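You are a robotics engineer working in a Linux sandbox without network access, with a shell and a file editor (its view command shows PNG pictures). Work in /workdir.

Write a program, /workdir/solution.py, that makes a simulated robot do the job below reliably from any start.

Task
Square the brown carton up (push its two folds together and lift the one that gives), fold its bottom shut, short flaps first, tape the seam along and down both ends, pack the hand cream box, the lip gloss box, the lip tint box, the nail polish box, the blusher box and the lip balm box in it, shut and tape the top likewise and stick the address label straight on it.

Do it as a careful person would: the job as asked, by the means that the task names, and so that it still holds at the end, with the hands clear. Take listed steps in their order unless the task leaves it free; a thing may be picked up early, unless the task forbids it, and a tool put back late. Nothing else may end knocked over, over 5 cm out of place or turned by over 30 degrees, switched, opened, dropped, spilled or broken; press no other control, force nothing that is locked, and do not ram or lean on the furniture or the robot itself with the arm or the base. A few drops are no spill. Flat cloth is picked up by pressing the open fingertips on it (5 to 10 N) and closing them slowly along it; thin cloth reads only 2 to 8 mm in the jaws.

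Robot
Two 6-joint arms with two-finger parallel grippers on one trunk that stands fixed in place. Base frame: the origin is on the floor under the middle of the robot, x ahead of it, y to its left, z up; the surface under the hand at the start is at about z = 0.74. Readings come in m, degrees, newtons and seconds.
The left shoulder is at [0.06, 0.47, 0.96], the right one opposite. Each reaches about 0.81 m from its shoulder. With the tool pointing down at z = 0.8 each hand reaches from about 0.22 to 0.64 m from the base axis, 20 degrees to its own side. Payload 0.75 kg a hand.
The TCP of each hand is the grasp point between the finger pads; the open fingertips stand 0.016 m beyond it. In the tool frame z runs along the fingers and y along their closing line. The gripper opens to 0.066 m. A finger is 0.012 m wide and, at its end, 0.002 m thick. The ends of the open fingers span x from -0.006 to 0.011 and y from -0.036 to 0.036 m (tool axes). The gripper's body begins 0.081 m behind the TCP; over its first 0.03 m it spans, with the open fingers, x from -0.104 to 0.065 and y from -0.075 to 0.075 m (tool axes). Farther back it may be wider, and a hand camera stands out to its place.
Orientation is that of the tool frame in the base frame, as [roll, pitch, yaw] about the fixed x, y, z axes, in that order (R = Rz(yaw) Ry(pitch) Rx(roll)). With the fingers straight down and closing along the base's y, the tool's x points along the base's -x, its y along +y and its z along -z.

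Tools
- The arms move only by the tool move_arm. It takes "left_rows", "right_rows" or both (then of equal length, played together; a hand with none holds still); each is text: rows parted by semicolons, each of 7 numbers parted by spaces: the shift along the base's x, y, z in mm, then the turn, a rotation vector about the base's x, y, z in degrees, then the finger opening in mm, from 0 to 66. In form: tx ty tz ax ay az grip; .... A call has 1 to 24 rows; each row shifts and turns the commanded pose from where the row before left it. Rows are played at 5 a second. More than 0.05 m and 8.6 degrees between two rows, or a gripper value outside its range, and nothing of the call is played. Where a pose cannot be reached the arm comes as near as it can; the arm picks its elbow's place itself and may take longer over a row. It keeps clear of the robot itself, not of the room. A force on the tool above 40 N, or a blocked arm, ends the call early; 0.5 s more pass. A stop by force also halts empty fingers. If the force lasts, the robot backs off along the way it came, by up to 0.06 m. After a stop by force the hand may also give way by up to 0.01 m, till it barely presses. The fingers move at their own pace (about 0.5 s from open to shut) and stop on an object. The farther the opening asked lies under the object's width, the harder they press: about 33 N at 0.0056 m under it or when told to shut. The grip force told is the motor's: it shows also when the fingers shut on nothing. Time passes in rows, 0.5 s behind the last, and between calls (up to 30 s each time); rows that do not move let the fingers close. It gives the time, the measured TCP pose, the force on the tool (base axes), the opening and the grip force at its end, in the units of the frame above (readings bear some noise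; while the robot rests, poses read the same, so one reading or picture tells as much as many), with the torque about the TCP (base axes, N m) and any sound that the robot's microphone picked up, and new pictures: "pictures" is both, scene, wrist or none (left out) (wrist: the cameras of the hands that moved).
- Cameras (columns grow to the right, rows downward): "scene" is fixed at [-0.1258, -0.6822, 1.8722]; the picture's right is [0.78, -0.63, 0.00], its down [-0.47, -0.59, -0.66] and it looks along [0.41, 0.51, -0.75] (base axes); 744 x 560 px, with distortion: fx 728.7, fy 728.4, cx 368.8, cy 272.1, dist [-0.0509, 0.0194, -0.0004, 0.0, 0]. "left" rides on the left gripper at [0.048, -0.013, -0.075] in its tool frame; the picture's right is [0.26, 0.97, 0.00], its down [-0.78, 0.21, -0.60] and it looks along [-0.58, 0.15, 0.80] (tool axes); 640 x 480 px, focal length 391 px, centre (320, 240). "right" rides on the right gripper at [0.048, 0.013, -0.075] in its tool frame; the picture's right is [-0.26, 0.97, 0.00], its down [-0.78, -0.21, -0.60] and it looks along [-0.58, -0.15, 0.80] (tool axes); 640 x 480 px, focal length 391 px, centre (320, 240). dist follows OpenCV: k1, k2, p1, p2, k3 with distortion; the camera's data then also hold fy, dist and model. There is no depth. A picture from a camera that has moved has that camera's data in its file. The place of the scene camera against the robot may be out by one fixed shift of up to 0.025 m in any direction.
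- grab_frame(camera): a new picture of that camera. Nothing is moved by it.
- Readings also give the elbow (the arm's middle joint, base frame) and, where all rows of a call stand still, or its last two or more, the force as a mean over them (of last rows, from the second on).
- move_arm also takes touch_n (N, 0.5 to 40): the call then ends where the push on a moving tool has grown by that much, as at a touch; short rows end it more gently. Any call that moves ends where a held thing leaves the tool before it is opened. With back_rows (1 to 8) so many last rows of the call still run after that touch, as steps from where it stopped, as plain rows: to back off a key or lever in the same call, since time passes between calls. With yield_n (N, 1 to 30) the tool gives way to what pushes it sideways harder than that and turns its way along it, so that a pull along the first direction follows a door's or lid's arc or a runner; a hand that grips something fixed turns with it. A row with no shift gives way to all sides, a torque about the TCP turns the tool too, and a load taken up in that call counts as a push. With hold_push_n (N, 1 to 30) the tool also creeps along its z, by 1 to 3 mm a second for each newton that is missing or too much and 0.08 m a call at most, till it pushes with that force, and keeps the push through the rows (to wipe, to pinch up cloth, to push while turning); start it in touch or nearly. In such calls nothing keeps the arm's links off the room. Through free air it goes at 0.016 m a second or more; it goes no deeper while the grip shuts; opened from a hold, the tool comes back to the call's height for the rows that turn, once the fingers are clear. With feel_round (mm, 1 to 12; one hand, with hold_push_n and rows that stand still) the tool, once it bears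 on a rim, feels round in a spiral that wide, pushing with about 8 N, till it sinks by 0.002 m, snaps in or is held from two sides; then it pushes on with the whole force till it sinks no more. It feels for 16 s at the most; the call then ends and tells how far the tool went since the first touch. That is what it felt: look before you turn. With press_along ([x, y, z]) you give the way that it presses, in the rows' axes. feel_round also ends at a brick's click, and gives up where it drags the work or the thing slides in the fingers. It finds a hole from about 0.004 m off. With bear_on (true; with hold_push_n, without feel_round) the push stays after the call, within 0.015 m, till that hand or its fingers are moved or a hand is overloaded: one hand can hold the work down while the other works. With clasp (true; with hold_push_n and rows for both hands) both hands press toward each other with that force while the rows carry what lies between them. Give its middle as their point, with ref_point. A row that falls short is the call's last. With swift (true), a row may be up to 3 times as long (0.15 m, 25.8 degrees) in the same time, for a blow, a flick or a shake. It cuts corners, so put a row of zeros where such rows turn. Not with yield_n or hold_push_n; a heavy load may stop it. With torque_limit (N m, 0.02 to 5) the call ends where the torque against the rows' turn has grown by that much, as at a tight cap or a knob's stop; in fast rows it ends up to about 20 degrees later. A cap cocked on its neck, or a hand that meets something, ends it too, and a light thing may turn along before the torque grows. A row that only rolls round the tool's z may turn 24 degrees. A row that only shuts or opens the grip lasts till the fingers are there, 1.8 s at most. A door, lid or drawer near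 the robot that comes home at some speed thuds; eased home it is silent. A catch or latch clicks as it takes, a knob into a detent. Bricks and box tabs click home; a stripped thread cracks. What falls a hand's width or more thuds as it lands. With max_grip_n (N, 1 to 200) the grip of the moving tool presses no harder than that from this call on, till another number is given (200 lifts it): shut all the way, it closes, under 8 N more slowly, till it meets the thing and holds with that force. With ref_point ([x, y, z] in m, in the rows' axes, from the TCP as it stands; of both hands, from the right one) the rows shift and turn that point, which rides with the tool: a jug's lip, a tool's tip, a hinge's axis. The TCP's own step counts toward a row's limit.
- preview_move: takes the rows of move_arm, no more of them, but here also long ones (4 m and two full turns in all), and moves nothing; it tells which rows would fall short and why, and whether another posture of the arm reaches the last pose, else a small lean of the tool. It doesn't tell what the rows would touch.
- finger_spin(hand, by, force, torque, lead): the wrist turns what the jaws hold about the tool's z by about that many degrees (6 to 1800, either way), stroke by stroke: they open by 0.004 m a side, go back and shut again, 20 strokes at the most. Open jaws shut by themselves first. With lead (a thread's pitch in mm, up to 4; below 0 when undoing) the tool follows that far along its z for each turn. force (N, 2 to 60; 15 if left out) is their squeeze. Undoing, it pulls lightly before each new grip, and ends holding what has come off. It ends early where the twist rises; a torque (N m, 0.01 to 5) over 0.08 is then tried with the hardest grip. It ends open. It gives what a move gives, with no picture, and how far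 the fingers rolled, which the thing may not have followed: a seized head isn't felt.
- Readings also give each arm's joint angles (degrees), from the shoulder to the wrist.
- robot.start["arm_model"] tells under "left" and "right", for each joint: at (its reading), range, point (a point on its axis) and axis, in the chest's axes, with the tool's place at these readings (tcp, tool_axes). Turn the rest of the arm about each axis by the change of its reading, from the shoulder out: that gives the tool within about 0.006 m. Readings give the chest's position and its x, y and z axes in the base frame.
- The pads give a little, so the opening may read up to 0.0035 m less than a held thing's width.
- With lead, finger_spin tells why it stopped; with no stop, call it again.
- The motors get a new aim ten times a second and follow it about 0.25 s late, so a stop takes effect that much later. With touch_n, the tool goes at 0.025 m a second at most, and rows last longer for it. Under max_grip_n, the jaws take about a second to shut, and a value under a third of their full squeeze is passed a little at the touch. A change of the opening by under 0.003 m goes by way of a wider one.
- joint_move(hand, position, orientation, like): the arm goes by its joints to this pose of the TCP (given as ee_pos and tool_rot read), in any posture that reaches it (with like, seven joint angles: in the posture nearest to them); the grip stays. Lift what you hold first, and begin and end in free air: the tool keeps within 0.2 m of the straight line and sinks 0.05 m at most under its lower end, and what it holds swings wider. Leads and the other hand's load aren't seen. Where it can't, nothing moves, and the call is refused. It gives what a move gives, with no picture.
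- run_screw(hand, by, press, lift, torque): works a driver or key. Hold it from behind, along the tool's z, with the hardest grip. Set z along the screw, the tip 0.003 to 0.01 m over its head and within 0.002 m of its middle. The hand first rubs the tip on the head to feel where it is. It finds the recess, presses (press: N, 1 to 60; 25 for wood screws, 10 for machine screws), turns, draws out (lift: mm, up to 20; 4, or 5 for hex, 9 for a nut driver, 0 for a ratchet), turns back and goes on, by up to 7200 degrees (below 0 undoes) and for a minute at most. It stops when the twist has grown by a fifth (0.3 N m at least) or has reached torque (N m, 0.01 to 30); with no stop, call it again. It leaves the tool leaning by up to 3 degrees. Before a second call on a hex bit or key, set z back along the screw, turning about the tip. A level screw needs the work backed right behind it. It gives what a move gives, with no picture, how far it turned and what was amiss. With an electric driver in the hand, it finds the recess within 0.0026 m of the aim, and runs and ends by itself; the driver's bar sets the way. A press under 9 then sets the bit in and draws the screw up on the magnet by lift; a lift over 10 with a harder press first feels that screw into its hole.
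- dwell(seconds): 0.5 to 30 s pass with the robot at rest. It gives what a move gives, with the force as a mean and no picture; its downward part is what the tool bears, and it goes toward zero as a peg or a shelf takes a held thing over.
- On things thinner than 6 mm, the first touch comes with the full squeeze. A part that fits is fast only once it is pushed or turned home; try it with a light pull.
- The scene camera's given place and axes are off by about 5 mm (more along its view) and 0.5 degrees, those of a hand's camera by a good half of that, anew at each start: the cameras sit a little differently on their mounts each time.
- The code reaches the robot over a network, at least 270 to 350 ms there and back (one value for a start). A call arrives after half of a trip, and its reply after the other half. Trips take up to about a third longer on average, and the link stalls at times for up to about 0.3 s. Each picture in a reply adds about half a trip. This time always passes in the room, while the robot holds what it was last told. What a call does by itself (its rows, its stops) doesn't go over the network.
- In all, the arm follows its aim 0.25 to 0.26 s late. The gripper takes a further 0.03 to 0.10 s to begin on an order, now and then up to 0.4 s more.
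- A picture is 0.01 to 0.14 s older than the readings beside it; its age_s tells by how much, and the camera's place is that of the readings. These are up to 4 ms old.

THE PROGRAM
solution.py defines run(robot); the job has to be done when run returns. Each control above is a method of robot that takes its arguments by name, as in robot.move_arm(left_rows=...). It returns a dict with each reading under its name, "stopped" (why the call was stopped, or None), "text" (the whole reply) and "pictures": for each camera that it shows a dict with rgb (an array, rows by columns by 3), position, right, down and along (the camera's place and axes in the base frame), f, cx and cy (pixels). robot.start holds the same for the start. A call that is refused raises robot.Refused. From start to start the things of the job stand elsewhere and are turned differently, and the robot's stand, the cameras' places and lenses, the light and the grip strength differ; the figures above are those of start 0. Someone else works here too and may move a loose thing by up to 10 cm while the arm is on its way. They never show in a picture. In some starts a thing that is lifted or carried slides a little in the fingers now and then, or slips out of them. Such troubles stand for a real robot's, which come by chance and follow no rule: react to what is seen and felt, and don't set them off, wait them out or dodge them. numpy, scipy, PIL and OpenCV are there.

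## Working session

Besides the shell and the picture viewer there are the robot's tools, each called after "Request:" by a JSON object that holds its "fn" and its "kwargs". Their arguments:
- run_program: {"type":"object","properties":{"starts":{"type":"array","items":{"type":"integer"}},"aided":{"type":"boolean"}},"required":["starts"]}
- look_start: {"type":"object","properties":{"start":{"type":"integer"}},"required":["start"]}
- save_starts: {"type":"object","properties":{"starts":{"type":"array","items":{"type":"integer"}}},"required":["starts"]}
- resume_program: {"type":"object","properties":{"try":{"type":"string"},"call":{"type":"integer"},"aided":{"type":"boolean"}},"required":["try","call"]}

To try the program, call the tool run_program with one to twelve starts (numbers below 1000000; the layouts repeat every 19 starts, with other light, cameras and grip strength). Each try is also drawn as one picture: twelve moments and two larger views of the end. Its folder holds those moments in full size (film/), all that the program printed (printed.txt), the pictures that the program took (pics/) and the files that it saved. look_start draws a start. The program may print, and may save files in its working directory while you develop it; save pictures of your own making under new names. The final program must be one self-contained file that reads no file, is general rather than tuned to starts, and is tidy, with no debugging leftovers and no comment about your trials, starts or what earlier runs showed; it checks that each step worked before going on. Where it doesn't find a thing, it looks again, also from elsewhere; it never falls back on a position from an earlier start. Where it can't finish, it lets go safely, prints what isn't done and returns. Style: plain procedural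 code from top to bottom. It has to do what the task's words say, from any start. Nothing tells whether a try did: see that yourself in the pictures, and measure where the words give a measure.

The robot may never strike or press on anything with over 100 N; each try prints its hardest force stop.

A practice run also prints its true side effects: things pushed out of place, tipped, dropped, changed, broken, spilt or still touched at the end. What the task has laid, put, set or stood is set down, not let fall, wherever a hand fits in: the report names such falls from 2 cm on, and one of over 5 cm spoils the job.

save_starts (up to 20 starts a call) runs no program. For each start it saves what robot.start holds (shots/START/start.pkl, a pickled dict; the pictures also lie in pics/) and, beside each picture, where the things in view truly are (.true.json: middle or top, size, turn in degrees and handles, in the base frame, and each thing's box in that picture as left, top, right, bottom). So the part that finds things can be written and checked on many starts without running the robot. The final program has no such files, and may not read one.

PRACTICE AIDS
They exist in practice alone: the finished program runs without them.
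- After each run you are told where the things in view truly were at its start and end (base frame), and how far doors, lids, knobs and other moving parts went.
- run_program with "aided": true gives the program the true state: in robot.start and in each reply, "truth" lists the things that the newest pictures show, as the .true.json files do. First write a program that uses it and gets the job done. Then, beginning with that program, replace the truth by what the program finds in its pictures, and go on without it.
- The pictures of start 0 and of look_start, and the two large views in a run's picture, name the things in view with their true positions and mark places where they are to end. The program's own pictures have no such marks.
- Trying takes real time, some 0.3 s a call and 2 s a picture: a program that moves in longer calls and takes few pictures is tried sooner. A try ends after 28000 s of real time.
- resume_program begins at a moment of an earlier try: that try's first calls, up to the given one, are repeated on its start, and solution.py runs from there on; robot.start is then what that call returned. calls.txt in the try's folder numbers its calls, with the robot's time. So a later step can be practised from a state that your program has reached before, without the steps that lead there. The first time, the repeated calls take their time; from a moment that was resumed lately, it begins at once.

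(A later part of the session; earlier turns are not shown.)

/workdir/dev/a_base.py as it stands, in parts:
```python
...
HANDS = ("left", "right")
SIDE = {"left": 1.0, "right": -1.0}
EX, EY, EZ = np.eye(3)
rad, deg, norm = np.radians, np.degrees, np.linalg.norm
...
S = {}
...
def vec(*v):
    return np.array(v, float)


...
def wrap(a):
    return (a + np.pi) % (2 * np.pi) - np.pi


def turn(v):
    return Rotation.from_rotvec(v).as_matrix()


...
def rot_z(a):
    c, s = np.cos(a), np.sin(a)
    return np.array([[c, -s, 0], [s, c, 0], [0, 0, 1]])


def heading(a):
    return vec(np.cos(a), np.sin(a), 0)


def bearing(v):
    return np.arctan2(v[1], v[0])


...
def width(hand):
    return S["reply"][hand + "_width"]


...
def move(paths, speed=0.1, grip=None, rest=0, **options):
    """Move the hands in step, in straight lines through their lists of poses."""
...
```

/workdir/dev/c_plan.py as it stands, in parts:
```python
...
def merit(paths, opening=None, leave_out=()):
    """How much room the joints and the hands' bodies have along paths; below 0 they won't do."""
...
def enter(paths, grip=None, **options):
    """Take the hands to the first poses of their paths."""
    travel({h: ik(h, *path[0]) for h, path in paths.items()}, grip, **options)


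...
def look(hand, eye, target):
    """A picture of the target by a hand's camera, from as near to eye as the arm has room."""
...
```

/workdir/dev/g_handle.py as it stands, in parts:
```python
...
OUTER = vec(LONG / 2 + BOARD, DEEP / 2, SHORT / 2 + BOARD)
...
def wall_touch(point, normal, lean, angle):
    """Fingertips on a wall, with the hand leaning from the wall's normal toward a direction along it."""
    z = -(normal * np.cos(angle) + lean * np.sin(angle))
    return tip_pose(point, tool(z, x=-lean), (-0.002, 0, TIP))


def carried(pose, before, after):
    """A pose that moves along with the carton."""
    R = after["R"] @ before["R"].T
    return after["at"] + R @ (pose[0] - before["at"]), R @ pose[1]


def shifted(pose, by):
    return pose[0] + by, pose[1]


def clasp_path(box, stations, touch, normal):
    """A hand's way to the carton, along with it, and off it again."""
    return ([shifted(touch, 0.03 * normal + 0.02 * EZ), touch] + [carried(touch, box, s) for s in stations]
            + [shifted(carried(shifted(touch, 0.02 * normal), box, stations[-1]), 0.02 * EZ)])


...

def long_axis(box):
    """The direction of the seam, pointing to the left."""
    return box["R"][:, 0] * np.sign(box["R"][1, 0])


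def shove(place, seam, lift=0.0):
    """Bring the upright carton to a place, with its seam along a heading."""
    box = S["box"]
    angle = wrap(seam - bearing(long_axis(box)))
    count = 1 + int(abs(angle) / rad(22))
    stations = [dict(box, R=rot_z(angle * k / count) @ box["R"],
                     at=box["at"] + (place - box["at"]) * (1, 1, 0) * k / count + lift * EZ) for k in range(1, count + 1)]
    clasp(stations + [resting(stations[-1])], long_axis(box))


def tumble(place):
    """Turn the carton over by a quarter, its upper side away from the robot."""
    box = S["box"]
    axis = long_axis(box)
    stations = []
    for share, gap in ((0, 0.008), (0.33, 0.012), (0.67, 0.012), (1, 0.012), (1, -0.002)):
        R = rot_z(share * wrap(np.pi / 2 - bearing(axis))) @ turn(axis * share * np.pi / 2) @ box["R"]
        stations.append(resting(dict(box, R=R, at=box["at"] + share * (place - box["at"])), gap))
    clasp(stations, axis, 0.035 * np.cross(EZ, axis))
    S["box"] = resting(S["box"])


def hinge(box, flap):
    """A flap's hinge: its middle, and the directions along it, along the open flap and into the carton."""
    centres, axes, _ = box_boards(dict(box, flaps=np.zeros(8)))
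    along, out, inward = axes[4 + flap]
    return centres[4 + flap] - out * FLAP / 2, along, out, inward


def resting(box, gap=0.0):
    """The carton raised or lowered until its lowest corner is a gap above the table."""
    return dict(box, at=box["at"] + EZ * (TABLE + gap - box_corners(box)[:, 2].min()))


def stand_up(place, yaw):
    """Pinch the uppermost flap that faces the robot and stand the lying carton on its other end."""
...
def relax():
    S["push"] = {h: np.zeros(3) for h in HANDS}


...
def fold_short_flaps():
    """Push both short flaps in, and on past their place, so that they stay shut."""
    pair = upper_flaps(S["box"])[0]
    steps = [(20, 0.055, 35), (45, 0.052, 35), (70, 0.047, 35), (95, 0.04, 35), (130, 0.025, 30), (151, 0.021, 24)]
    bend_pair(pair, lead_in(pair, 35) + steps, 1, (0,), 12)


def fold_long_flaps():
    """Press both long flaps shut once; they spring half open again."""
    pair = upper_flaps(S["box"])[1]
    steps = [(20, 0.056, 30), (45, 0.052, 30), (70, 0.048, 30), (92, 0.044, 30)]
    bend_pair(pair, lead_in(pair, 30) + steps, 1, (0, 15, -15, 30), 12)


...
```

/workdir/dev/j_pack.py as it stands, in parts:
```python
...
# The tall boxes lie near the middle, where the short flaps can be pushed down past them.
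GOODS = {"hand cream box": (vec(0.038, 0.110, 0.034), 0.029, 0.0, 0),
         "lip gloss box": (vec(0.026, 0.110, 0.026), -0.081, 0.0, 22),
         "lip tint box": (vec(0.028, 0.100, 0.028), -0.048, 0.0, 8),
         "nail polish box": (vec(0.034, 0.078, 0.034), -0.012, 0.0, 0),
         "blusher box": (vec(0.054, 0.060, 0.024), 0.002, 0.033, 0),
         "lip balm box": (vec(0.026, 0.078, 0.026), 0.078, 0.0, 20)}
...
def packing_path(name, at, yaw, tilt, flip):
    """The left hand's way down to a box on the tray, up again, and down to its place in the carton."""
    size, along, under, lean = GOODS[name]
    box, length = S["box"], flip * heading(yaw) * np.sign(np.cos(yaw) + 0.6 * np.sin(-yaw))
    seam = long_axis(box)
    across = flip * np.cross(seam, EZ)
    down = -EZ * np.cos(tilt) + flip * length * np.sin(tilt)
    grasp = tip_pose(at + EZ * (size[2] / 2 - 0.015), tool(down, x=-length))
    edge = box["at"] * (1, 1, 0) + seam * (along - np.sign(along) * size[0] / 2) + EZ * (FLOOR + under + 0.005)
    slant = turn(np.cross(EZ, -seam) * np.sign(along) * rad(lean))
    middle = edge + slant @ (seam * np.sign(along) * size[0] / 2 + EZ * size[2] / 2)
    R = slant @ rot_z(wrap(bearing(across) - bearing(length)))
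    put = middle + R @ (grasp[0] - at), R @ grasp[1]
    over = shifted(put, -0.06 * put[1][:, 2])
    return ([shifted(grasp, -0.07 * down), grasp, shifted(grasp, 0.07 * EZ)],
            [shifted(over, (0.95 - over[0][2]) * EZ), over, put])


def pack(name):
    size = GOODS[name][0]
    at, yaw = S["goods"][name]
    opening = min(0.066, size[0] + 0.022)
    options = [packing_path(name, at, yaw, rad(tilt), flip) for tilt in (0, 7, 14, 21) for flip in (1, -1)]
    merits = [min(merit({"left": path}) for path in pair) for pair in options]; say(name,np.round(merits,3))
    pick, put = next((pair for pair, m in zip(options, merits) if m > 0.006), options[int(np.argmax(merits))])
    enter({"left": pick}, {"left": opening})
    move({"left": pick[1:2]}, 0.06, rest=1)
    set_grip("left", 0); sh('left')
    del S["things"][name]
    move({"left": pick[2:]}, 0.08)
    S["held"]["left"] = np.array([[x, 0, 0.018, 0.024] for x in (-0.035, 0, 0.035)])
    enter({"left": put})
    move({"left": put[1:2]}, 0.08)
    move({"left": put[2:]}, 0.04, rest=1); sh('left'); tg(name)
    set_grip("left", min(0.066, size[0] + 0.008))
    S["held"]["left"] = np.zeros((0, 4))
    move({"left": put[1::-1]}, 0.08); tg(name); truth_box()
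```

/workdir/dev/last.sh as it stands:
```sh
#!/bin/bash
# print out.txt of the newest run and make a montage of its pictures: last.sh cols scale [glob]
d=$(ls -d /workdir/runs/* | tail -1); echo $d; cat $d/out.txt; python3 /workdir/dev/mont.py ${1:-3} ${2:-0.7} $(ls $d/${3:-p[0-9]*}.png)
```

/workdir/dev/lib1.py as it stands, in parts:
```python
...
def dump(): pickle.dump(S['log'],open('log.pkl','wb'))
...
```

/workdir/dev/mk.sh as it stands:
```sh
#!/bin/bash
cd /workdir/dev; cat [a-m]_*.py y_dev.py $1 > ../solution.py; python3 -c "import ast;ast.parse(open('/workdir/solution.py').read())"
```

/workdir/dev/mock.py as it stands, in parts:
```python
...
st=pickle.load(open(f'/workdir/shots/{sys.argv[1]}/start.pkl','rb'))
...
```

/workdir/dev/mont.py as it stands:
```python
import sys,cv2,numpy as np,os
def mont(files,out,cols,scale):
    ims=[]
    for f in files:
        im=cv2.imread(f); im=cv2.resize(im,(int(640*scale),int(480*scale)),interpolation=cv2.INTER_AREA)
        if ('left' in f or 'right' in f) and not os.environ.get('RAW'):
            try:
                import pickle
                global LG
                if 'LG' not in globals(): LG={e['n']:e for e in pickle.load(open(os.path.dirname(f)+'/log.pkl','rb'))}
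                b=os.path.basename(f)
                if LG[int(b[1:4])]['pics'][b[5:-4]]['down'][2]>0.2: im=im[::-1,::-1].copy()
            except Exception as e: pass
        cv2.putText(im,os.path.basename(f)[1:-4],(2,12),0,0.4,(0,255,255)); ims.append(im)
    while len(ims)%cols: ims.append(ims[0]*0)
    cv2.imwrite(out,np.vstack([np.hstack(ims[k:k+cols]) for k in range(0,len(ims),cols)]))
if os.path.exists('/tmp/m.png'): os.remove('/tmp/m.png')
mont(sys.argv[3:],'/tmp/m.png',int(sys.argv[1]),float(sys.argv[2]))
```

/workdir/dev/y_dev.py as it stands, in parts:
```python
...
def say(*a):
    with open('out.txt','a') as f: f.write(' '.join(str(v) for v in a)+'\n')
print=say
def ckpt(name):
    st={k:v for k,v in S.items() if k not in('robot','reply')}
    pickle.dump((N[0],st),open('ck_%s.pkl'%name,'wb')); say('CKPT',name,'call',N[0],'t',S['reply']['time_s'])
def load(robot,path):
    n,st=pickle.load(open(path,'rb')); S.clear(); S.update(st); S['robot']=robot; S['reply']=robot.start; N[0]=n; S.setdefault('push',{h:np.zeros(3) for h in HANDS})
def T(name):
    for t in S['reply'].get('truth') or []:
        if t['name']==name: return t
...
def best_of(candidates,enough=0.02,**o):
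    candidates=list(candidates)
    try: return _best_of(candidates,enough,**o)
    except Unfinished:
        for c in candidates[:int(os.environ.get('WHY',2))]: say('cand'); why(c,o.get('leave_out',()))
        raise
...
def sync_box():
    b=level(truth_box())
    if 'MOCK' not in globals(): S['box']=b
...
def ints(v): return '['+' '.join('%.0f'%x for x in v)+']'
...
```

```bash
cd /workdir/dev; sed -i "s/set_grip(\"left\", 0); sh('left')/set_grip(\"left\", 0)/; s/rest=1); sh('left'); tg(name)/rest=1); st(); gd(name)/; s/0.08); tg(name); truth_box()/0.08); gd(name)/" j_pack.py
cat >> y_dev.py <<'E'
def gd(name):
    t=T(name); b=S['tbox']
    if t:
        d=vec(*t['centre'])+(0.005,0.003,0)-b['at']; s=long_axis(b)
        say('   ',name,ints(1000*vec(d@s,d@np.cross(s,EZ),t['foot_top_z'][0])),'yaw',t['yaw'],'tilt',t['tilt'],'w',width('left'))
E
cat > x29.py <<'E'
RESUME=('043_start11',265)
def main():
    sync_box(); S['box']['flaps'][4:]=rad([-73,-66,-75,-64])
    S['goods']={t['name']:(vec(*t['centre'])+(0.005,0.003,0),rad(t['yaw']+90)) for t in json.load(open('/workdir/dev/things11.json')) if t['name'] in GOODS}
    for n in GOODS: pack(n)
    look('left',S['box']['at']+vec(-0.03,0.05,0.25),S['box']['at']); sync_box(); ckpt('packed')
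    fold_short_flaps(); sync_box(); ckpt('short'); shove(vec(0.37,-0.005,0),rad(150)); sync_box(); fold_long_flaps(); sync_box()
E
./mk.sh x29.py;  WHY=1 timeout 200 python3 mock.py | grep -v '^   ' | tail -42 | cut -c1-200
```

```text
hand cream box [-0.033 -1.    -0.014 -1.     0.004 -1.    -0.008 -1.   ]
lip gloss box [-0.02  -1.    -0.014 -1.    -0.006 -1.    -0.017 -1.   ]
lip tint box [ 0.016  0.006  0.01   0.001 -0.001 -0.017 -0.013 -0.027]
nail polish box [-0.031 -1.    -0.012  0.     0.004 -0.012 -0.008 -0.031]
blusher box [ 0.031 -1.     0.036 -1.     0.02  -1.     0.002 -0.008]
lip balm box [ 0.009 -1.     0.005 -1.    -0.006 -1.    -1.    -1.   ]
CKPT packed call 320 t 141.9
CKPT short call 334 t 176.5
CKPT end call 355 t 229.0
```

Request:
{"fn": "resume_program", "kwargs": {"try": "043_start11", "call": 265, "aided": true}}

```text
start 11: the program ran to its end; ended at 817 s after 69 calls; force stops 0; side effects: none; picture: runs/044_start11/film.png
truly, at the start (base frame, m): brown carton middle [0.466, 0.104, 0.742], turned -91.0 degrees; hand cream box middle [0.587, 0.385, 0.762], turned -92.0 degrees; brown carton inside top [0.424, 0.105, 0.813], turned -91.0 degrees; lip gloss box middle [0.589, 0.46, 0.758], turned -92.0 degrees; lip tint box middle [0.445, 0.313, 0.759], turned -92.0 degrees; nail polish box middle [0.585, 0.31, 0.762], turned -92.0 degrees; blusher box middle [0.447, 0.388, 0.757], turned -92.0 degrees; lip balm box middle [0.449, 0.463, 0.758], turned -92.0 degrees; address label middle [0.441, -0.398, 0.82], turned -84.0 degrees; brown carton back bottom flap middle [0.379, -0.034, 0.751], turned to 0.0 degrees (shut 90.0, open 0.0); brown carton front bottom flap middle [0.382, 0.106, 0.742], turned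 to 0.0 degrees (shut 90.0, open 0.0); brown carton right bottom flap middle [0.382, -0.064, 0.744], turned to -0.0 degrees (shut 90.0, open 0.0); brown carton left bottom flap middle [0.387, 0.136, 0.748], turned to 0.0 degrees (shut 90.0, open 0.0); brown carton back wall middle [0.463, -0.036, 0.751], turned to 178.0 degrees (shut 90.0, open 0.0); brown carton right wall middle [0.462, -0.067, 0.744], turned to 2.0 degrees (shut 90.0, open 0.0); brown carton left wall middle [0.467, 0.134, 0.748], turned to 2.0 degrees (shut 90.0, open 0.0)
truly, at the end (base frame, m): brown carton middle [0.442, 0.024, 0.79], turned -95.0 degrees; hand cream box middle [0.361, 0.056, 0.764], turned -93.0 degrees; lip gloss box middle [0.356, -0.051, 0.76], turned -100.0 degrees; lip tint box middle [0.37, -0.02, 0.761], turned -94.0 degrees; nail polish box middle [0.366, 0.016, 0.76], turned -95.0 degrees; blusher box middle [0.365, 0.022, 0.791], turned -91.0 degrees; lip balm box middle [0.37, 0.112, 0.76], turned -93.0 degrees; address label middle [0.441, -0.398, 0.82], turned -84.0 degrees; brown carton right top flap middle [0.362, -0.039, 0.835], turned to 88.6 degrees (shut 90.0, open 0.0); brown carton left top flap middle [0.377, 0.093, 0.835], turned to 88.4 degrees (shut 90.0, open 0.0); brown carton right wall middle [0.361, -0.074, 0.79], turned to 87.3 degrees (shut 90.0, open 0.0); brown carton front top flap middle [0.475, 0.021, 0.849], turned to -72.0 degrees (shut 90.0, open 0.0); brown carton left wall middle [0.379, 0.128, 0.79], turned to 87.3 degrees (shut 90.0, open 0.0); brown carton back top flap middle [0.264, 0.034, 0.847], turned to -74.7 degrees (shut 90.0, open 0.0); brown carton back wall middle [0.298, 0.03, 0.79], turned to 92.7 degrees (shut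 90.0, open 0.0); brown carton right bottom flap middle [0.362, -0.039, 0.745], turned to 89.7 degrees (shut 90.0, open 0.0)
truly, parts that move: brown carton back bottom flap turns from 90 (shut) to 0 (open) degrees: 0 at the start, 0 to 90 on the way, 90 at the end; brown carton front bottom flap turns from 90 (shut) to 0 (open) degrees: 0 at the start, 0 to 90 on the way, 90 at the end; brown carton right bottom flap turns from 90 (shut) to 0 (open) degrees: -0 at the start, -0 to 89.7 on the way, 89.7 at the end; brown carton left bottom flap turns from 90 (shut) to 0 (open) degrees: 0 at the start, 0 to 89.7 on the way, 89.7 at the end; brown carton back wall turns from 90 (shut) to 0 (open) degrees: 178 at the start, 92.7 to 178 on the way, 92.7 at the end; brown carton right wall turns from 90 (shut) to 0 (open) degrees: 2 at the start, 2 to 87.3 on the way, 87.3 at the end; brown carton left wall turns from 90 (shut) to 0 (open) degrees: 2 at the start, 2 to 87.3 on the way, 87.3 at the end; brown carton right top flap turns from 90 (shut) to 0 (open) degrees: -66.1 at the start, -66.1 to 146.4 on the way, 88.6 at the end
```

```bash
cd /workdir/dev; ./last.sh 3 0.7 | cut -c1-190
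```

```text
/workdir/runs/044_start11
   #265  box [375 41 789] X-93/-0 Yz89 sh87 [90 90 90 90 -73 -66 -75 -64]
hand cream box [-0.033 -1.    -0.014 -1.     0.005 -1.    -0.007 -1.   ]
   #272 l[-1 -7 8] r[-1 -1 -2] box [380 33 790] X-93/-0 Yz90 sh87 [90 90 90 90 -73 -66 -75 -64]
    hand cream box [27 -12 747] yaw -92.0 tilt 15 w 0.0365
    hand cream box [28 -13 744] yaw -93.0 tilt 9 w 0.0464
lip gloss box [-0.02  -1.    -0.014 -1.    -0.005 -1.    -0.016 -1.   ]
   #281 l[0 -5 13] r[-2 -2 -1] box [374 31 790] X-96/0 Yz90 sh87 [90 90 90 90 -72 -66 -75 -64]
    lip gloss box [-73 -1 747] yaw -93.0 tilt 32 w 0.0244
    lip gloss box [-75 -8 747] yaw -104.0 tilt 0 w 0.0346
lip tint box [ 0.017  0.006  0.011  0.002  0.    -0.016 -0.012 -0.028]
   #290 l[1 -1 5] r[-2 -2 -2] box [373 31 790] X-96/-0 Yz90 sh87 [90 90 90 90 -72 -66 -75 -64]
    lip tint box [-40 3 755] yaw -93.0 tilt 8 w 0.0263
    lip tint box [-42 3 747] yaw -93.0 tilt 0 w 0.036
nail polish box [-0.031 -1.    -0.012  0.     0.005 -0.011 -0.007 -0.03 ]
   #299 l[-2 -16 27] r[-2 -2 -2] box [377 28 790] X-96/-0 Yz90 sh87 [90 90 90 90 -72 -66 -75 -64]
    nail polish box [-19 -8 773] yaw -94.0 tilt 2 w 0.0327
[301] stopped in row 3 (left hand): the held thing left the tool; the commanded pose is now the measured one
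    nail polish box [-7 -4 743] yaw -96.0 tilt 0 w 0.0419
blusher box [ 0.032 -1.     0.037 -1.     0.02  -1.     0.002 -0.007]
   #308 l[-0 0 -2] r[-2 -2 -2] box [376 30 790] X-96/-0 Yz90 sh87 [90 90 90 90 -72 -66 -75 -64]
    blusher box [11 -7 784] yaw -92.0 tilt 0 w 0.0519
    blusher box [10 -7 777] yaw -93.0 tilt 5 w 0.062
lip balm box [ 0.011 -1.     0.006 -1.    -0.004 -1.    -1.    -1.   ]
   #317 l[3 -2 8] r[-2 -2 -2] box [376 30 790] X-95/0 Yz90 sh87 [90 90 90 90 -72 -66 -75 -64]
    lip balm box [79 -7 759] yaw -93.0 tilt 20 w 0.0239
    lip balm box [86 -6 747] yaw -94.0 tilt 0 w 0.0343
   #320  box [376 31 790] X-96/-0 Yz90 sh87 [90 90 90 90 -72 -66 -75 -64]
CKPT packed call 320 t 780.4
   #322 l[1 0 0] r[-1 -0 -1] box [376 31 790] X-96/0 Yz90 sh87 [90 90 90 90 -72 -66 -75 -64]
   #323 l[-0 0 -2] r[-3 0 -2] box [376 31 790] X-96/0 Yz90 sh87 [90 90 90 90 -72 -65 -75 -63]
   #324 l[-0 -3 -1] r[-2 0 -1] box [377 30 790] X-96/-0 Yz90 sh87 [90 90 90 90 -72 -33 -75 -30]
   #325 l[-3 -4 0] r[-5 0 0] box [376 31 790] X-96/-0 Yz90 sh87 [90 90 90 90 -72 2 -75 7]
   #326 l[-3 -3 -0] r[-3 0 -1] box [376 31 790] X-96/-0 Yz90 sh87 [90 90 90 90 -72 22 -75 26]
   #327 l[-2 -2 0] r[-3 -1 1] box [376 31 790] X-96/-0 Yz90 sh87 [90 90 90 90 -72 45 -75 49]
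   #328 l[1 1 -2] r[-3 -3 -0] box [376 31 790] X-96/-0 Yz90 sh87 [90 90 90 90 -72 70 -75 73]
   #329 l[-0 -2 1] r[-3 2 2] box [376 30 790] X-96/-0 Yz90 sh87 [90 90 90 90 -72 93 -75 94]
   #330 l[5 2 1] r[1 -1 2] box [376 29 790] X-96/-0 Yz90 sh87 [90 90 90 90 -72 129 -75 132]
   #331 l[2 -2 1] r[2 1 3] box [375 30 790] X-95/0 Yz90 sh87 [90 90 90 90 -72 146 -75 146]
   #332  box [375 30 790] X-95/-0 Yz90 sh87 [90 90 90 90 -72 146 -75 146]
   #334  box [375 30 790] X-95/0 Yz90 sh87 [90 90 90 90 -72 89 -75 88]
   #334  box [375 30 790] X-95/0 Yz90 sh87 [90 90 90 90 -72 89 -75 88]
CKPT short call 334 t 816.5
cand
  why right [ 0.362 -0.115  0.82 ] z [ 0.06  0.7  -0.71] (array([  37,   26,  118,   86,   32, -124]), 'gap 0.027')
  why right [ 0.364 -0.085  0.8  ] z [ 0.06  0.7  -0.71] (array([  40,   31,  113,   90,   30, -125]), 'gap 0.012')
  why right [ 0.406 -0.093  0.8  ] z [-0.2   0.68 -0.71] (array([  32,   41,   93,   61,   51, -117]), 'gap 0.008')
  why right [ 0.443 -0.084  0.8  ] z [-0.44  0.56 -0.71] (array([  30,   55,   63,   46,   76, -116]), 'gap 0.016')
  why right [ 0.47  -0.063  0.8  ] z [-0.61  0.35 -0.71] None
  why right [ 0.47  -0.063  0.8  ] z [-0.61  0.35 -0.71] None
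  why right [ 0.488 -0.073  0.82 ] z [-0.61  0.35 -0.71] None
cand
  why right [ 0.358 -0.115  0.819] z [ 0.3   0.68 -0.66] (array([  43,   23,  127,  132,   23, -177]), 'gap 0.025')
  why right [ 0.361 -0.085  0.799] z [ 0.3   0.68 -0.66] (array([ 46,  29, 121, 138,  22, 179]), 'gap 0.012')
  why right [ 0.403 -0.094  0.799] z [ 0.03  0.75 -0.66] (array([  34,   36,  107,   85,   37, -153]), 'gap 0.005')
  why right [ 0.441 -0.086  0.799] z [-0.25  0.7  -0.66] (array([  29,   47,   82,   59,   59, -144]), 'gap 0.010')
  why right [ 0.469 -0.066  0.799] z [-0.49  0.56 -0.66] (array([  30,   67,   41,   47,   86, -138]), 'gap 0.022')
  why right [ 0.469 -0.066  0.799] z [-0.49  0.56 -0.66] (array([  30,   67,   41,   47,   86, -138]), 'gap 0.022')
  why right [ 0.486 -0.076  0.819] z [-0.49  0.56 -0.66] (array([  28,   69,   33,   47,   92, -135]), 'gap 0.037')
Traceback (most recent call last):
  File "solution.py", line 1339, in run
    main()
    ~~~~^^
  File "solution.py", line 1431, in main
    fold_short_flaps(); sync_box(); ckpt('short'); shove(vec(0.37,-0.005,0),rad(150)); sync_box(); fold_long_flaps(); sync_box()
                                                   ~~~~~^^^^^^^^^^^^^^^^^^^^^^^^^^^^^
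  File "solution.py", line 981, in shove
    clasp(stations + [resting(stations[-1])], long_axis(box))
    ~~~~~^^^^^^^^^^^^^^^^^^^^^^^^^^^^^^^^^^^^^^^^^^^^^^^^^^^^
  File "solution.py", line 956, in clasp
    paths.update(best_of(({h: clasp_path(box, stations, touch, normals[h])} for touch in touches),
                 ~~~~~~~^^^^^^^^^^^^^^^^^^^^^^^^^^^^^^^^^^^^^^^^^^^^^^^^^^^^^^^^^^^^^^^^^^^^^^^^^^
  File "solution.py", line 1391, in best_of
    try: return _best_of(candidates,enough,**o)
                ~~~~~~~~^^^^^^^^^^^^^^^^^^^^^^^
  File "solution.py", line 734, in best_of
    raise Unfinished("the hands have no room for their next move")
<run_path>.Unfinished: the hands have no room for their next move

CKPT end call 334 t 816.5
```

View /tmp/m.png

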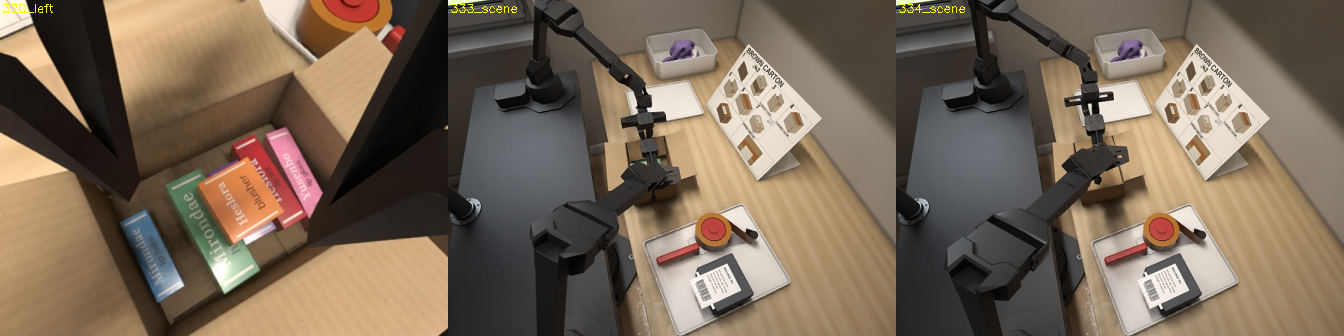

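```bash
cd /workdir/dev; python3 - <<'E'
s=open('j_pack.py').read()
a=s.index('GOODS = {'); b=s.index('FLOOR =')
s=s[:a]+'''GOODS = {"hand cream box": (vec(0.038, 0.110, 0.034), -0.024, 0.0, 0),
         "lip gloss box": (vec(0.026, 0.110, 0.026), -0.072, 0.0, 22),
         "lip tint box": (vec(0.028, 0.100, 0.028), 0.072, 0.0, 22),
         "nail polish box": (vec(0.034, 0.078, 0.034), 0.025, 0.0, 0),
         "blusher box": (vec(0.054, 0.060, 0.024), 0.0, 0.032, 0),
         "lip balm box": (vec(0.026, 0.078, 0.026), 0.0, 0.056, 0)}
'''+s[b:]
s=s.replace("over = shifted(put, -0.06 * put[1][:, 2])","over = shifted(put, 0.06 * slant[:, 2])").replace("size[2] / 2 - 0.015","size[2] / 2 - 0.014")
open('j_pack.py','w').write(s)
E
cat > z1.py <<'E'
RESUME=('044_start11',334)
def main():
    box=S['box']; axis=long_axis(box)
    for zc in (0.79,0.859):
      box=dict(box,at=vec(0.38,0.04,zc)); S['box']=box
      for place in (vec(0.37,-0.005,0),):
        angle=rad(150)-bearing(axis); count=3
        stations=[dict(box,R=rot_z(angle*k/count)@box['R'],at=box['at']+(place-box['at'])*(1,1,0)*k/count) for k in range(1,count+1)]
        for h in HANDS:
          n=axis*SIDE[h]; point=box['at']+n*OUTER[0]+0.012*EZ
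          for a in (35,45,55,64):
            say(zc,h,a,[int(1000*merit({h:clasp_path(box,stations,wall_touch(point,n,np.cross(EZ,axis)*np.cos(l)+EZ*np.sin(l),rad(a)),n)},leave_out=('carton',))) for l in rad([50,60,70,80,90,100,110,120,130])])
E
./mk.sh z1.py; timeout 200 python3 mock.py
```

```text
0.79 left 35 [-1000, -1000, -1000, -1000, -1000, -1000, -1000, -1000, -1000]
0.79 left 45 [-1000, -1000, -1000, -1000, -1000, -1000, -1000, -1000, -1000]
0.79 left 55 [-1000, -1000, -1000, -1000, -1000, -1000, -1000, -1000, 0]
0.79 left 64 [-1000, -1000, -1000, 3, 9, 6, -1000, 0, 18]
0.79 right 35 [-1000, -1000, -1000, -1000, -1000, -1000, -1000, -1000, -1000]
0.79 right 45 [-1000, -1000, -1000, -1000, -1000, -1000, -1000, -1000, -1000]
0.79 right 55 [-1000, -1000, -1000, -1000, -1000, -1000, -1000, -1000, -1000]
0.79 right 64 [-1000, -1000, 2, 8, -1000, -1000, -1000, -1000, -1000]
0.859 left 35 [-1000, -1000, -1000, -1000, -1000, -1000, -1000, -1000, -1000]
0.859 left 45 [-1000, -1000, -1000, -1000, -1000, -1000, -1000, -1000, -1000]
0.859 left 55 [-1000, -1000, -1000, 2, 5, 2, -1000, -1000, 6]
0.859 left 64 [-1000, -1000, 13, 25, 30, 27, 16, 9, 17]
0.859 right 35 [-1000, -1000, -1000, -1000, -1000, -1000, -1000, -1000, -1000]
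0.859 right 45 [-1000, -1000, -1000, -1000, -1000, -1000, -1000, -1000, -1000]
0.859 right 55 [-1000, -1000, 2, -1000, -1000, -1000, -1000, -1000, -1000]
0.859 right 64 [-1000, 3, 21, 4, -1000, -1000, -1000, -1000, -1000]
CKPT end call 334 t 1
```

```bash
cd /workdir/dev; grep -n "shove(" x2[0-4].py; python3 - <<'E'
s=open('g_handle.py').read()
a=s.index('def clasp_path'); b=s.index('def hinge')
s=s[:a]+'''def long_axis(box):
    """The direction of the seam, pointing to the left."""
    return box["R"][:, 0] * np.sign(box["R"][1, 0])


def clasp_path(stations, hand, rise, lean, angle, swivel):
    """A hand's way to an end wall of the carton, along with it through the stations, and off it again.

    Without a swivel the hand turns with the carton; with one it keeps that heading."""
    box = stations[0]
    normal = long_axis(box) * SIDE[hand]
    point, across = box["at"] + normal * OUTER[0] + rise, np.cross(EZ, long_axis(box))
    touch = wall_touch(point, rot_z(swivel or 0) @ normal, across * np.cos(lean) + EZ * np.sin(lean), angle)
    way = [carried(touch, box, s) for s in stations]
    if swivel is not None:
        way = [shifted(touch, carried((point, touch[1]), box, s)[0] - point) for s in stations]
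    last = stations[-1]["R"] @ box["R"].T @ normal
    return [shifted(touch, 0.025 * normal + 0.02 * EZ)] + way + [shifted(way[-1], 0.02 * last + 0.02 * EZ)]


def clasp(stations, rise, attitudes, opening, force=4.0):
    """Clasp the carton's end walls between the fingertips of both hands and take it through some poses."""
    stations, paths = [S["box"]] + stations, {}
    for h in HANDS:
        paths.update(best_of(({h: clasp_path(stations, h, rise, *a)} for a in attitudes), leave_out=("carton",)))
    enter(paths, {h: opening for h in HANDS})
    move({h: paths[h][1:2] for h in HANDS}, 0.05)
    for k, station in enumerate(stations):
        axis = station["R"] @ stations[0]["R"].T @ long_axis(stations[0])
        S["push"] = {h: -force * SIDE[h] * axis for h in HANDS}
        move({h: [paths[h][k + 1]] for h in HANDS}, 0.1, rest=0 if k else 2)
        st()
    relax()
    move({h: paths[h][-1:] for h in HANDS}, 0.05)
    S["box"] = resting(stations[-1])


def shove(place, seam, lift=0.0):
    """Bring the standing carton to a place, with its seam along a heading."""
    box = S["box"]
    angle = wrap(seam - bearing(long_axis(box)))
    count = 1 + int(abs(angle) / rad(22))
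    stations = [dict(box, R=rot_z(angle * k / count) @ box["R"],
                     at=box["at"] + (place - box["at"]) * (1, 1, 0) * k / count + lift * EZ) for k in range(1, count + 1)]
    attitudes = [(np.pi / 2, rad(a), angle / 2 + rad(off)) for off in (0, -10, 10, -20) for a in (55, 61, 48)]
    clasp(stations + [resting(stations[-1])], 0.022 * EZ, attitudes, 0.0)


def tumble(place):
    """Turn the carton over by a quarter, its upper side away from the robot."""
    box = S["box"]
    axis = long_axis(box)
    stations = []
    for share, gap in ((0, 0.008), (0.33, 0.012), (0.67, 0.012), (1, 0.012), (1, -0.002)):
        R = rot_z(share * wrap(np.pi / 2 - bearing(axis))) @ turn(axis * share * np.pi / 2) @ box["R"]
        stations.append(resting(dict(box, R=R, at=box["at"] + share * (place - box["at"])), gap))
    attitudes = [(rad(lean), rad(a), None) for a in (45, 55, 35, 25) for lean in (90, 70, 80, 60, 110, 50)]
    clasp(stations, 0.035 * np.cross(EZ, axis), attitudes, 0.05)


'''+s[b:]
open('g_handle.py','w').write(s)
E
cat > z1.py <<'E'
RESUME=('044_start11',334)
def main():
    box=S['box']; axis=long_axis(box)
    for zc in (0.79,0.859):
      box=dict(box,at=vec(0.38,0.04,zc)); S['box']=box
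      for place in (vec(0.37,-0.005,0),):
        angle=rad(150)-bearing(axis); count=3
        stations=[dict(box,R=rot_z(angle*k/count)@box['R'],at=box['at']+(place-box['at'])*(1,1,0)*k/count) for k in range(0,count+1)]
        for h in HANDS:
          for a in (48,55,61,68):
            say(zc,h,a,[int(1000*merit({h:clasp_path(stations,h,0.022*EZ,np.pi/2,rad(a),angle/2+rad(o))},leave_out=('carton',))) for o in (-30,-20,-10,0,10,20)])
E
./mk.sh z1.py; timeout 200 python3 mock.py
```

```text
x20.py:4:    shove(vec(0.37,-0.005,0),rad(150),0.004)
x24.py:10:    shove(vec(0.39,0.04,0),rad(90),0.004); pics('scene'); sync_box()
0.79 left 48 [28, 14, 0, -1000, -1000, -1000]
0.79 left 55 [27, 13, -1000, -1000, -1000, -1000]
0.79 left 61 [31, 20, 11, 5, 3, 4]
0.79 left 68 [41, 33, 27, 24, 22, 23]
0.79 right 48 [35, 36, 29, 20, 7, -1000]
0.79 right 55 [35, 37, 30, 22, 11, -1000]
0.79 right 61 [40, 36, 30, 23, 13, -1000]
0.79 right 68 [38, 34, 29, 23, 15, 5]
0.859 left 48 [36, 19, 3, -1000, -1000, -1000]
0.859 left 55 [40, 27, 16, 10, 8, 10]
0.859 left 61 [47, 38, 31, 26, 25, 26]
0.859 left 68 [59, 53, 48, 44, 43, 44]
0.859 right 48 [43, 48, 39, 29, 14, -1000]
0.859 right 55 [48, 47, 39, 29, 13, -1000]
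0.859 right 61 [51, 45, 38, 29, 11, -1000]
0.859 right 68 [46, 41, 35, 27, 9, -1000]
CKPT end call 334 t 1
```

```bash
cd /workdir/dev; sed -i 's/for off in (0, -10, 10, -20) for a in (55, 61, 48)/for off in (0, -10, -20, -30, 10) for a in (55, 62)/' g_handle.py; for f in x20.py x23.py x24.py x7.py x8.py x14.py; do echo "#### $f"; cat $f; done
```

```text
#### x20.py
RESUME=('032_start11',128)
def main():
    sync_box()
    shove(vec(0.37,-0.005,0),rad(150),0.004)
    S['gun']=vec(0.467,-0.253,0.774),rot_z(rad(5.5))
    park('left')
    take_gun()
    pics('scene'); sync_box(); truth_hold()
    top,seam,far=lid(S['box']); way=straddle(S['box'],0.075,rad(35))
    move({'right':[gun_pose(top-seam*0.16-far*0.12+0.02*EZ,seam,0.1),gun_pose(top-seam*0.15-0.02*EZ,seam,0)]},0.12,rest=1); trim('right')
    enter({'left':way},{'left':0.066},pictures='both'); truth_hold(); sync_box()
    ckpt('ready')
    S['push']['left']=-5*EZ
    move({'left':way[1:2]},0.06); truth_box()
    S['push']['left']=-14*EZ
    move({'left':way[2:]},0.06,pictures='both'); truth_box(); sh('left'); truth_hold()
#### x23.py
RESUME=('036_start11',169)
def main():
    top,seam,far=lid(S['box']); W=GUN_WEIGHT*EZ
    def g(s,h,a,f,speed=0.03,**o):
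        S['push']['right']=W+f[0]*seam-f[1]*EZ
        move({'right':[gun_pose(top+seam*s+EZ*h,seam,rad(a))]},speed,**o); gg('%.3f %.3f %d'%(s,h,a))
    g(0.10,0.012,50,(0,10)); truth_hold()
    g(0.112,0.012,54,(0,10)); truth_hold()
    g(0.115,-0.002,54,(0,2)); truth_hold()
    g(0.115,-0.004,54,(-7,2)); pics('scene'); truth_hold(); truth_box()
    g(0.115,-0.025,54,(-7,1)); truth_hold()
    g(0.115,-0.05,54,(-7,1)); pics('scene'); truth_hold(); truth_box()
    for a in (46,38,30,22): g(0.115,-0.05,a,(-7,0)); truth_hold()
    pics('scene')
    g(0.15,-0.05,30,(0,0)); pics('scene'); truth_hold()
    g(0.16,0.03,30,(0,0)); pics('scene'); truth_hold(); truth_box()
#### x24.py
RESUME=('037_start11',186)
def main():
    top,seam,far=lid(S['box']); S['push']['left']=np.zeros(3)
    p,R=aim('left'); move({'left':[(p+0.06*EZ-0.04*R[:,2],R)]}); park('left')
    move({'right':[gun_pose(top+seam*0.12-far*0.03+EZ*0.05,seam,rad(15)),gun_pose(top-seam*0.05-far*0.12+EZ*0.05,seam,0.1)]},0.12)
    put_gun_back(); tg('red tape gun'); park('right'); pics('scene'); tg('red tape gun')
    look('right',top-seam*0.25+0.12*EZ-0.1*far,top-seam*0.1-0.04*EZ); park('right')
    look('left',top+seam*0.22+0.10*EZ+0.08*far,top+seam*0.1-0.04*EZ)
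    sync_box(); ckpt('taped')
    shove(vec(0.39,0.04,0),rad(90),0.004); pics('scene'); sync_box()
    tumble(vec(0.40,0.04,0)); pics('scene'); sync_box()
    tumble(vec(0.39,0.04,0)); pics('scene'); sync_box()
#### x7.py
RESUME=('007_start11','cal')
def main():
    x,y,yaw=S['flat']; o=vec(x,y-0.002,TABLE); X=heading(yaw); Y=heading(yaw+np.pi/2)
    def L(a,z,t=21):
        t=rad(t); return tip_pose(o+X*a+EZ*z,tool(X*np.sin(t)-EZ*np.cos(t),x=X),(0.008,0,TIP))
    def Rr(a,z,t=20):
        t=rad(t); return tip_pose(o+X*a+EZ*z,tool(-X*np.sin(t)-EZ*np.cos(t),x=-X),(0.008,0,TIP))
    qs={'left':[ik('left',*L(-0.122,0.10),parked('left'))],'right':[ik('right',*Rr(0.25,0.10,5),parked('right'))]}
    swing(qs)
    move({'left':[L(-0.122,0.02)],'right':[Rr(0.25,0.02,5)]},0.1)
    move({'left':[L(-0.122,0.003)],'right':[Rr(0.25,0.002,5)]},0.03)
    move({'right':[Rr(0.218,0.002,5),Rr(0.226,0.002,10),Rr(0.226,0.002,20)]},0.03,pictures='both'); sh('left');sh('right');tr()
    z0=where('right')[0][2]-aim('right')[0][2]+0.002-0.0034
    o=o-0.02*X
    def arc(a,t=20):
        a=rad(a); return Rr(0.1+0.14*np.cos(a),z0+0.002+0.14*np.sin(a),t)
    move({'right':[Rr(0.246,0.02),Rr(0.246,z0+0.008)]},0.03,rest=2); sh('right')
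    ckpt('ready')
    for F in (3,6):
        S['push']={'left':F*X,'right':-F*X}
        move({'left':[L(-0.100,0.003)],'right':[arc(2.4)]},0.03,rest=2); sh('left');sh('right');tr()
    move({'right':[arc(7)]},0.02,pictures='wrist'); sh('left');sh('right');tr()
    for F in (9,12):
        if wall()>4: break
        S['push']={'left':F*X,'right':-F*X}
        move({'left':[L(-0.100,0.003)],'right':[arc(7)]},0.03,rest=2); sh('left');sh('right');tr()
    if wall()<4: return
    S['push']={'left':4*X,'right':-4*X}
    for a,t in ((15,20),(25,20),(35,22),(45,28),(55,34),(65,40)):
        move({'left':[L(-0.100,0.003,21)],'right':[arc(a,t)]},0.04); sh('left');sh('right');tr()
    pics('left','right','scene')
    ckpt('half')
    S['push']={'left':0*X,'right':0*X}
    p,R=aim('right'); go('right',p+0.08*X,pictures='both'); tr('right off')
    call('dwell',seconds=3); tr('later')
#### x8.py
RESUME=('014_start11','half')
def main():
    x,y,yaw=S['flat']; X=heading(yaw); Y=heading(yaw+np.pi/2); o=vec(x+0.002,y-0.002,TABLE)-0.022*X
    def L(a,z,t=21):
        t=rad(t); return tip_pose(o+X*a+EZ*z,tool(X*np.sin(t)-EZ*np.cos(t),x=X),(0.008,0,TIP))
    def Rr(a,z,t=20):
        t=rad(t); return tip_pose(o+X*a+EZ*z,tool(-X*np.sin(t)-EZ*np.cos(t),x=-X),(0.008,0,TIP))
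    def arc(a,t=20,r=0.14):
        a=rad(a); return Rr(0.1+r*np.cos(a),0.003+r*np.sin(a),t)
    S['push']={'left':3*X,'right':-4*X-5*EZ}
    move({'left':[L(-0.100,0.004,28)],'right':[arc(75,42)]},0.03,pictures='scene'); sh('left');sh('right');tr()
    S['push']={'left':0*X,'right':-3.5*X-10*EZ}
    move({'left':[L(-0.110,0.004,28)],'right':[arc(76,42)]},0.02); sh('left');sh('right');tr()
    move({'left':[L(-0.12,0.06,28),L(-0.22,0.16,10)]},0.1); sh('right');tr()
    for a in (85,95,105):
        S['push']['right']=-2.5*X-10*EZ
        move({'right':[arc(a,45)]},0.03); sh('right');tr()
    pics('scene','right')
    ckpt('over')
    for a in (115,125,135):
        S['push']['right']=-1.5*X-7*EZ
        move({'right':[arc(a,50)]},0.03); sh('right');tr()
    pics('scene','right')
    S['push']['right']=0*X
    move({'right':[arc(120,50),arc(105,45,0.145),arc(95,45,0.16),arc(80,45,0.2)]},0.06,pictures='both'); tr('right off')
    call('dwell',seconds=5); tr('later')
#### x14.py
RESUME=('016_start11',38)
def main():
    X=heading(rad(-90.5)); Y=heading(rad(-0.5)); o=vec(0.473,0.123,TABLE)
    RL=tool(-EZ+0.15*X,x=X)
    def top(a,x0=0.04,dz=0): a=rad(a); return tip_pose(o+X*(x0+0.14*np.cos(a))+EZ*(0.006+0.14*np.sin(a)+dz),RL)
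    swing({'left':[ik('left',*top(90,dz=0.07),S['q']['left'])]})
    move({'left':[top(90,dz=0.01)]},0.06)
    S['push']['left']=-2*X-10*EZ
    move({'left':[top(90)]},0.03); sh('left'); tr()
    S['push']['right']=0*X
    p,R=aim('right'); go('right',p+0.08*X+0.03*EZ); sh('left'); tr()
    S['push']['left']=-1*X-8*EZ
    for a in (100,110,120,130,140,150,160):
        move({'left':[top(a)]},0.04); sh('left'); tr()
    pics('scene','right')
    S['push']['left']=0*X
    move({'left':[top(a,dz=0.002) for a in (150,135,120,105)]+[top(95,dz=0.01),top(95,dz=0.05)]},0.05,pictures='both'); tr('off')
    call('dwell',seconds=10); pics('scene'); tr('later')
```

```bash
cd /workdir/dev; cat off.py; python3 - <<'E'
import json,glob,numpy as np,cv2
W=Hh=330; sc=250
sheet=np.full((4*260,5*330,3),255,np.uint8)
ALL={}
for s in range(19):
    T={}
    for f in glob.glob(f'/workdir/shots/{s}/pics/*.true.json'):
        for t in json.load(open(f))['things']: T[t['name']]=t
    ALL[s]=T
    ox,oy=(s%5)*330,(s//5)*260
    P=lambda x,y:(int(ox+165-y*sc),int(oy+250-(x-0.0)*sc*1.0))
    cv2.rectangle(sheet,P(0.2,0.6),P(0,-0.6),(200,200,200),-1)
    for n,t in T.items():
        if 'now' in t or 'inside' in n or 'size' not in t: continue
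        c=np.array(t['centre'][:2]); a=np.radians(t['yaw']); X=np.array([np.cos(a),np.sin(a)]); Y=np.array([-X[1],X[0]]); sx,sy=t['size'][0]/2,t['size'][1]/2
        if n=='brown carton':
            c=c+0.07*X; sx,sy=0.17,0.12; cv2.arrowedLine(sheet,P(*c),P(*(c+X*0.17)),(0,0,255),1)
        pts=np.array([P(*(c+i*sx*X+j*sy*Y)) for i,j in((1,1),(1,-1),(-1,-1),(-1,1))])
        cv2.polylines(sheet,[pts],True,(0,90,160) if 'carton' in n else (0,0,255) if 'gun' in n else (0,0,0),1)
    cv2.putText(sheet,str(s),(ox+5,oy+20),0,0.7,(255,0,0),2)
    cv2.drawMarker(sheet,P(0.38,0.04),(0,160,0),0,8)
json.dump(ALL,open('all_things.json','w'))
cv2.imwrite('/tmp/m.png',sheet)
print({n:t.get('size') for T in ALL.values() for n,t in T.items() if 'carton' not in n})
E
```

```text
import pickle,json,time,sys,glob
for f in sorted(glob.glob("/workdir/dev/[a-m]_*.py")): exec(open(f).read())
np.set_printoptions(precision=4,suppress=True,linewidth=200)
class Fake:
    def __init__(s,st): s.start=st
def start(s):
    st=pickle.load(open(f'/workdir/shots/{s}/start.pkl','rb')); begin(Fake(st)); return st
def draw_boxes(shot,boxes,cam=None,col=(0,255,0),im=None):
    cam=cam or camera(shot); im=shot['rgb'].copy() if im is None else im
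    i,l,a=edge_samples(boxes[2],0.004); P=on_boxes(boxes,i,l); k=(first_hit(boxes,cam['at'],P)>0.995)&((P-cam['at'])@cam['axes'][:,2]>0.02)
    for u in project(cam,P[k]):
        x,y=int(round(u[0])),int(round(u[1]))
        if 0<=x<im.shape[1] and 0<=y<im.shape[0]: im[y,x]=col
    return im
def sheet(ims,cols=3,size=(640,480),out='/tmp/m.png'):
    ims=[cv2.resize(i,size,interpolation=cv2.INTER_AREA) for i in ims]
    while len(ims)%cols: ims.append(ims[0]*0)
    cv2.imwrite(out,np.vstack([np.hstack(ims[k:k+cols]) for k in range(0,len(ims),cols)])[...,::-1])
def load_run(run):
    """log entries by call number, with a function to rebuild shots"""
    d=glob.glob('/workdir/runs/%s*'%run)[0]; L={e['n']:e for e in pickle.load(open(d+'/log.pkl','rb'))}
    def shot(n,c):
        e=L[n]; S['offset']=e['offset']; S['mount']=e['mount']
        pic=dict(e['pics'][c],rgb=cv2.imread('%s/p%03d_%s.png'%(d,n,c))[...,::-1].copy())
        S['reply']=dict(e['r'],pictures={c:pic})
        return shot_of(c,S['reply'])
    return L,shot
{'hand cream box': [0.038, 0.11, 0.034], 'lip gloss box': [0.026, 0.11, 0.026], 'lip tint box': [0.028, 0.1, 0.028], 'nail polish box': [0.034, 0.078, 0.034], 'blusher box': [0.054, 0.06, 0.024], 'lip balm box': [0.026, 0.078, 0.026], 'address label': [0.076, 0.114, 0.0], 'white goods tray': [0.23, 0.3, 0.013], 'red tape gun': [0.307, 0.125, 0.058]}
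```

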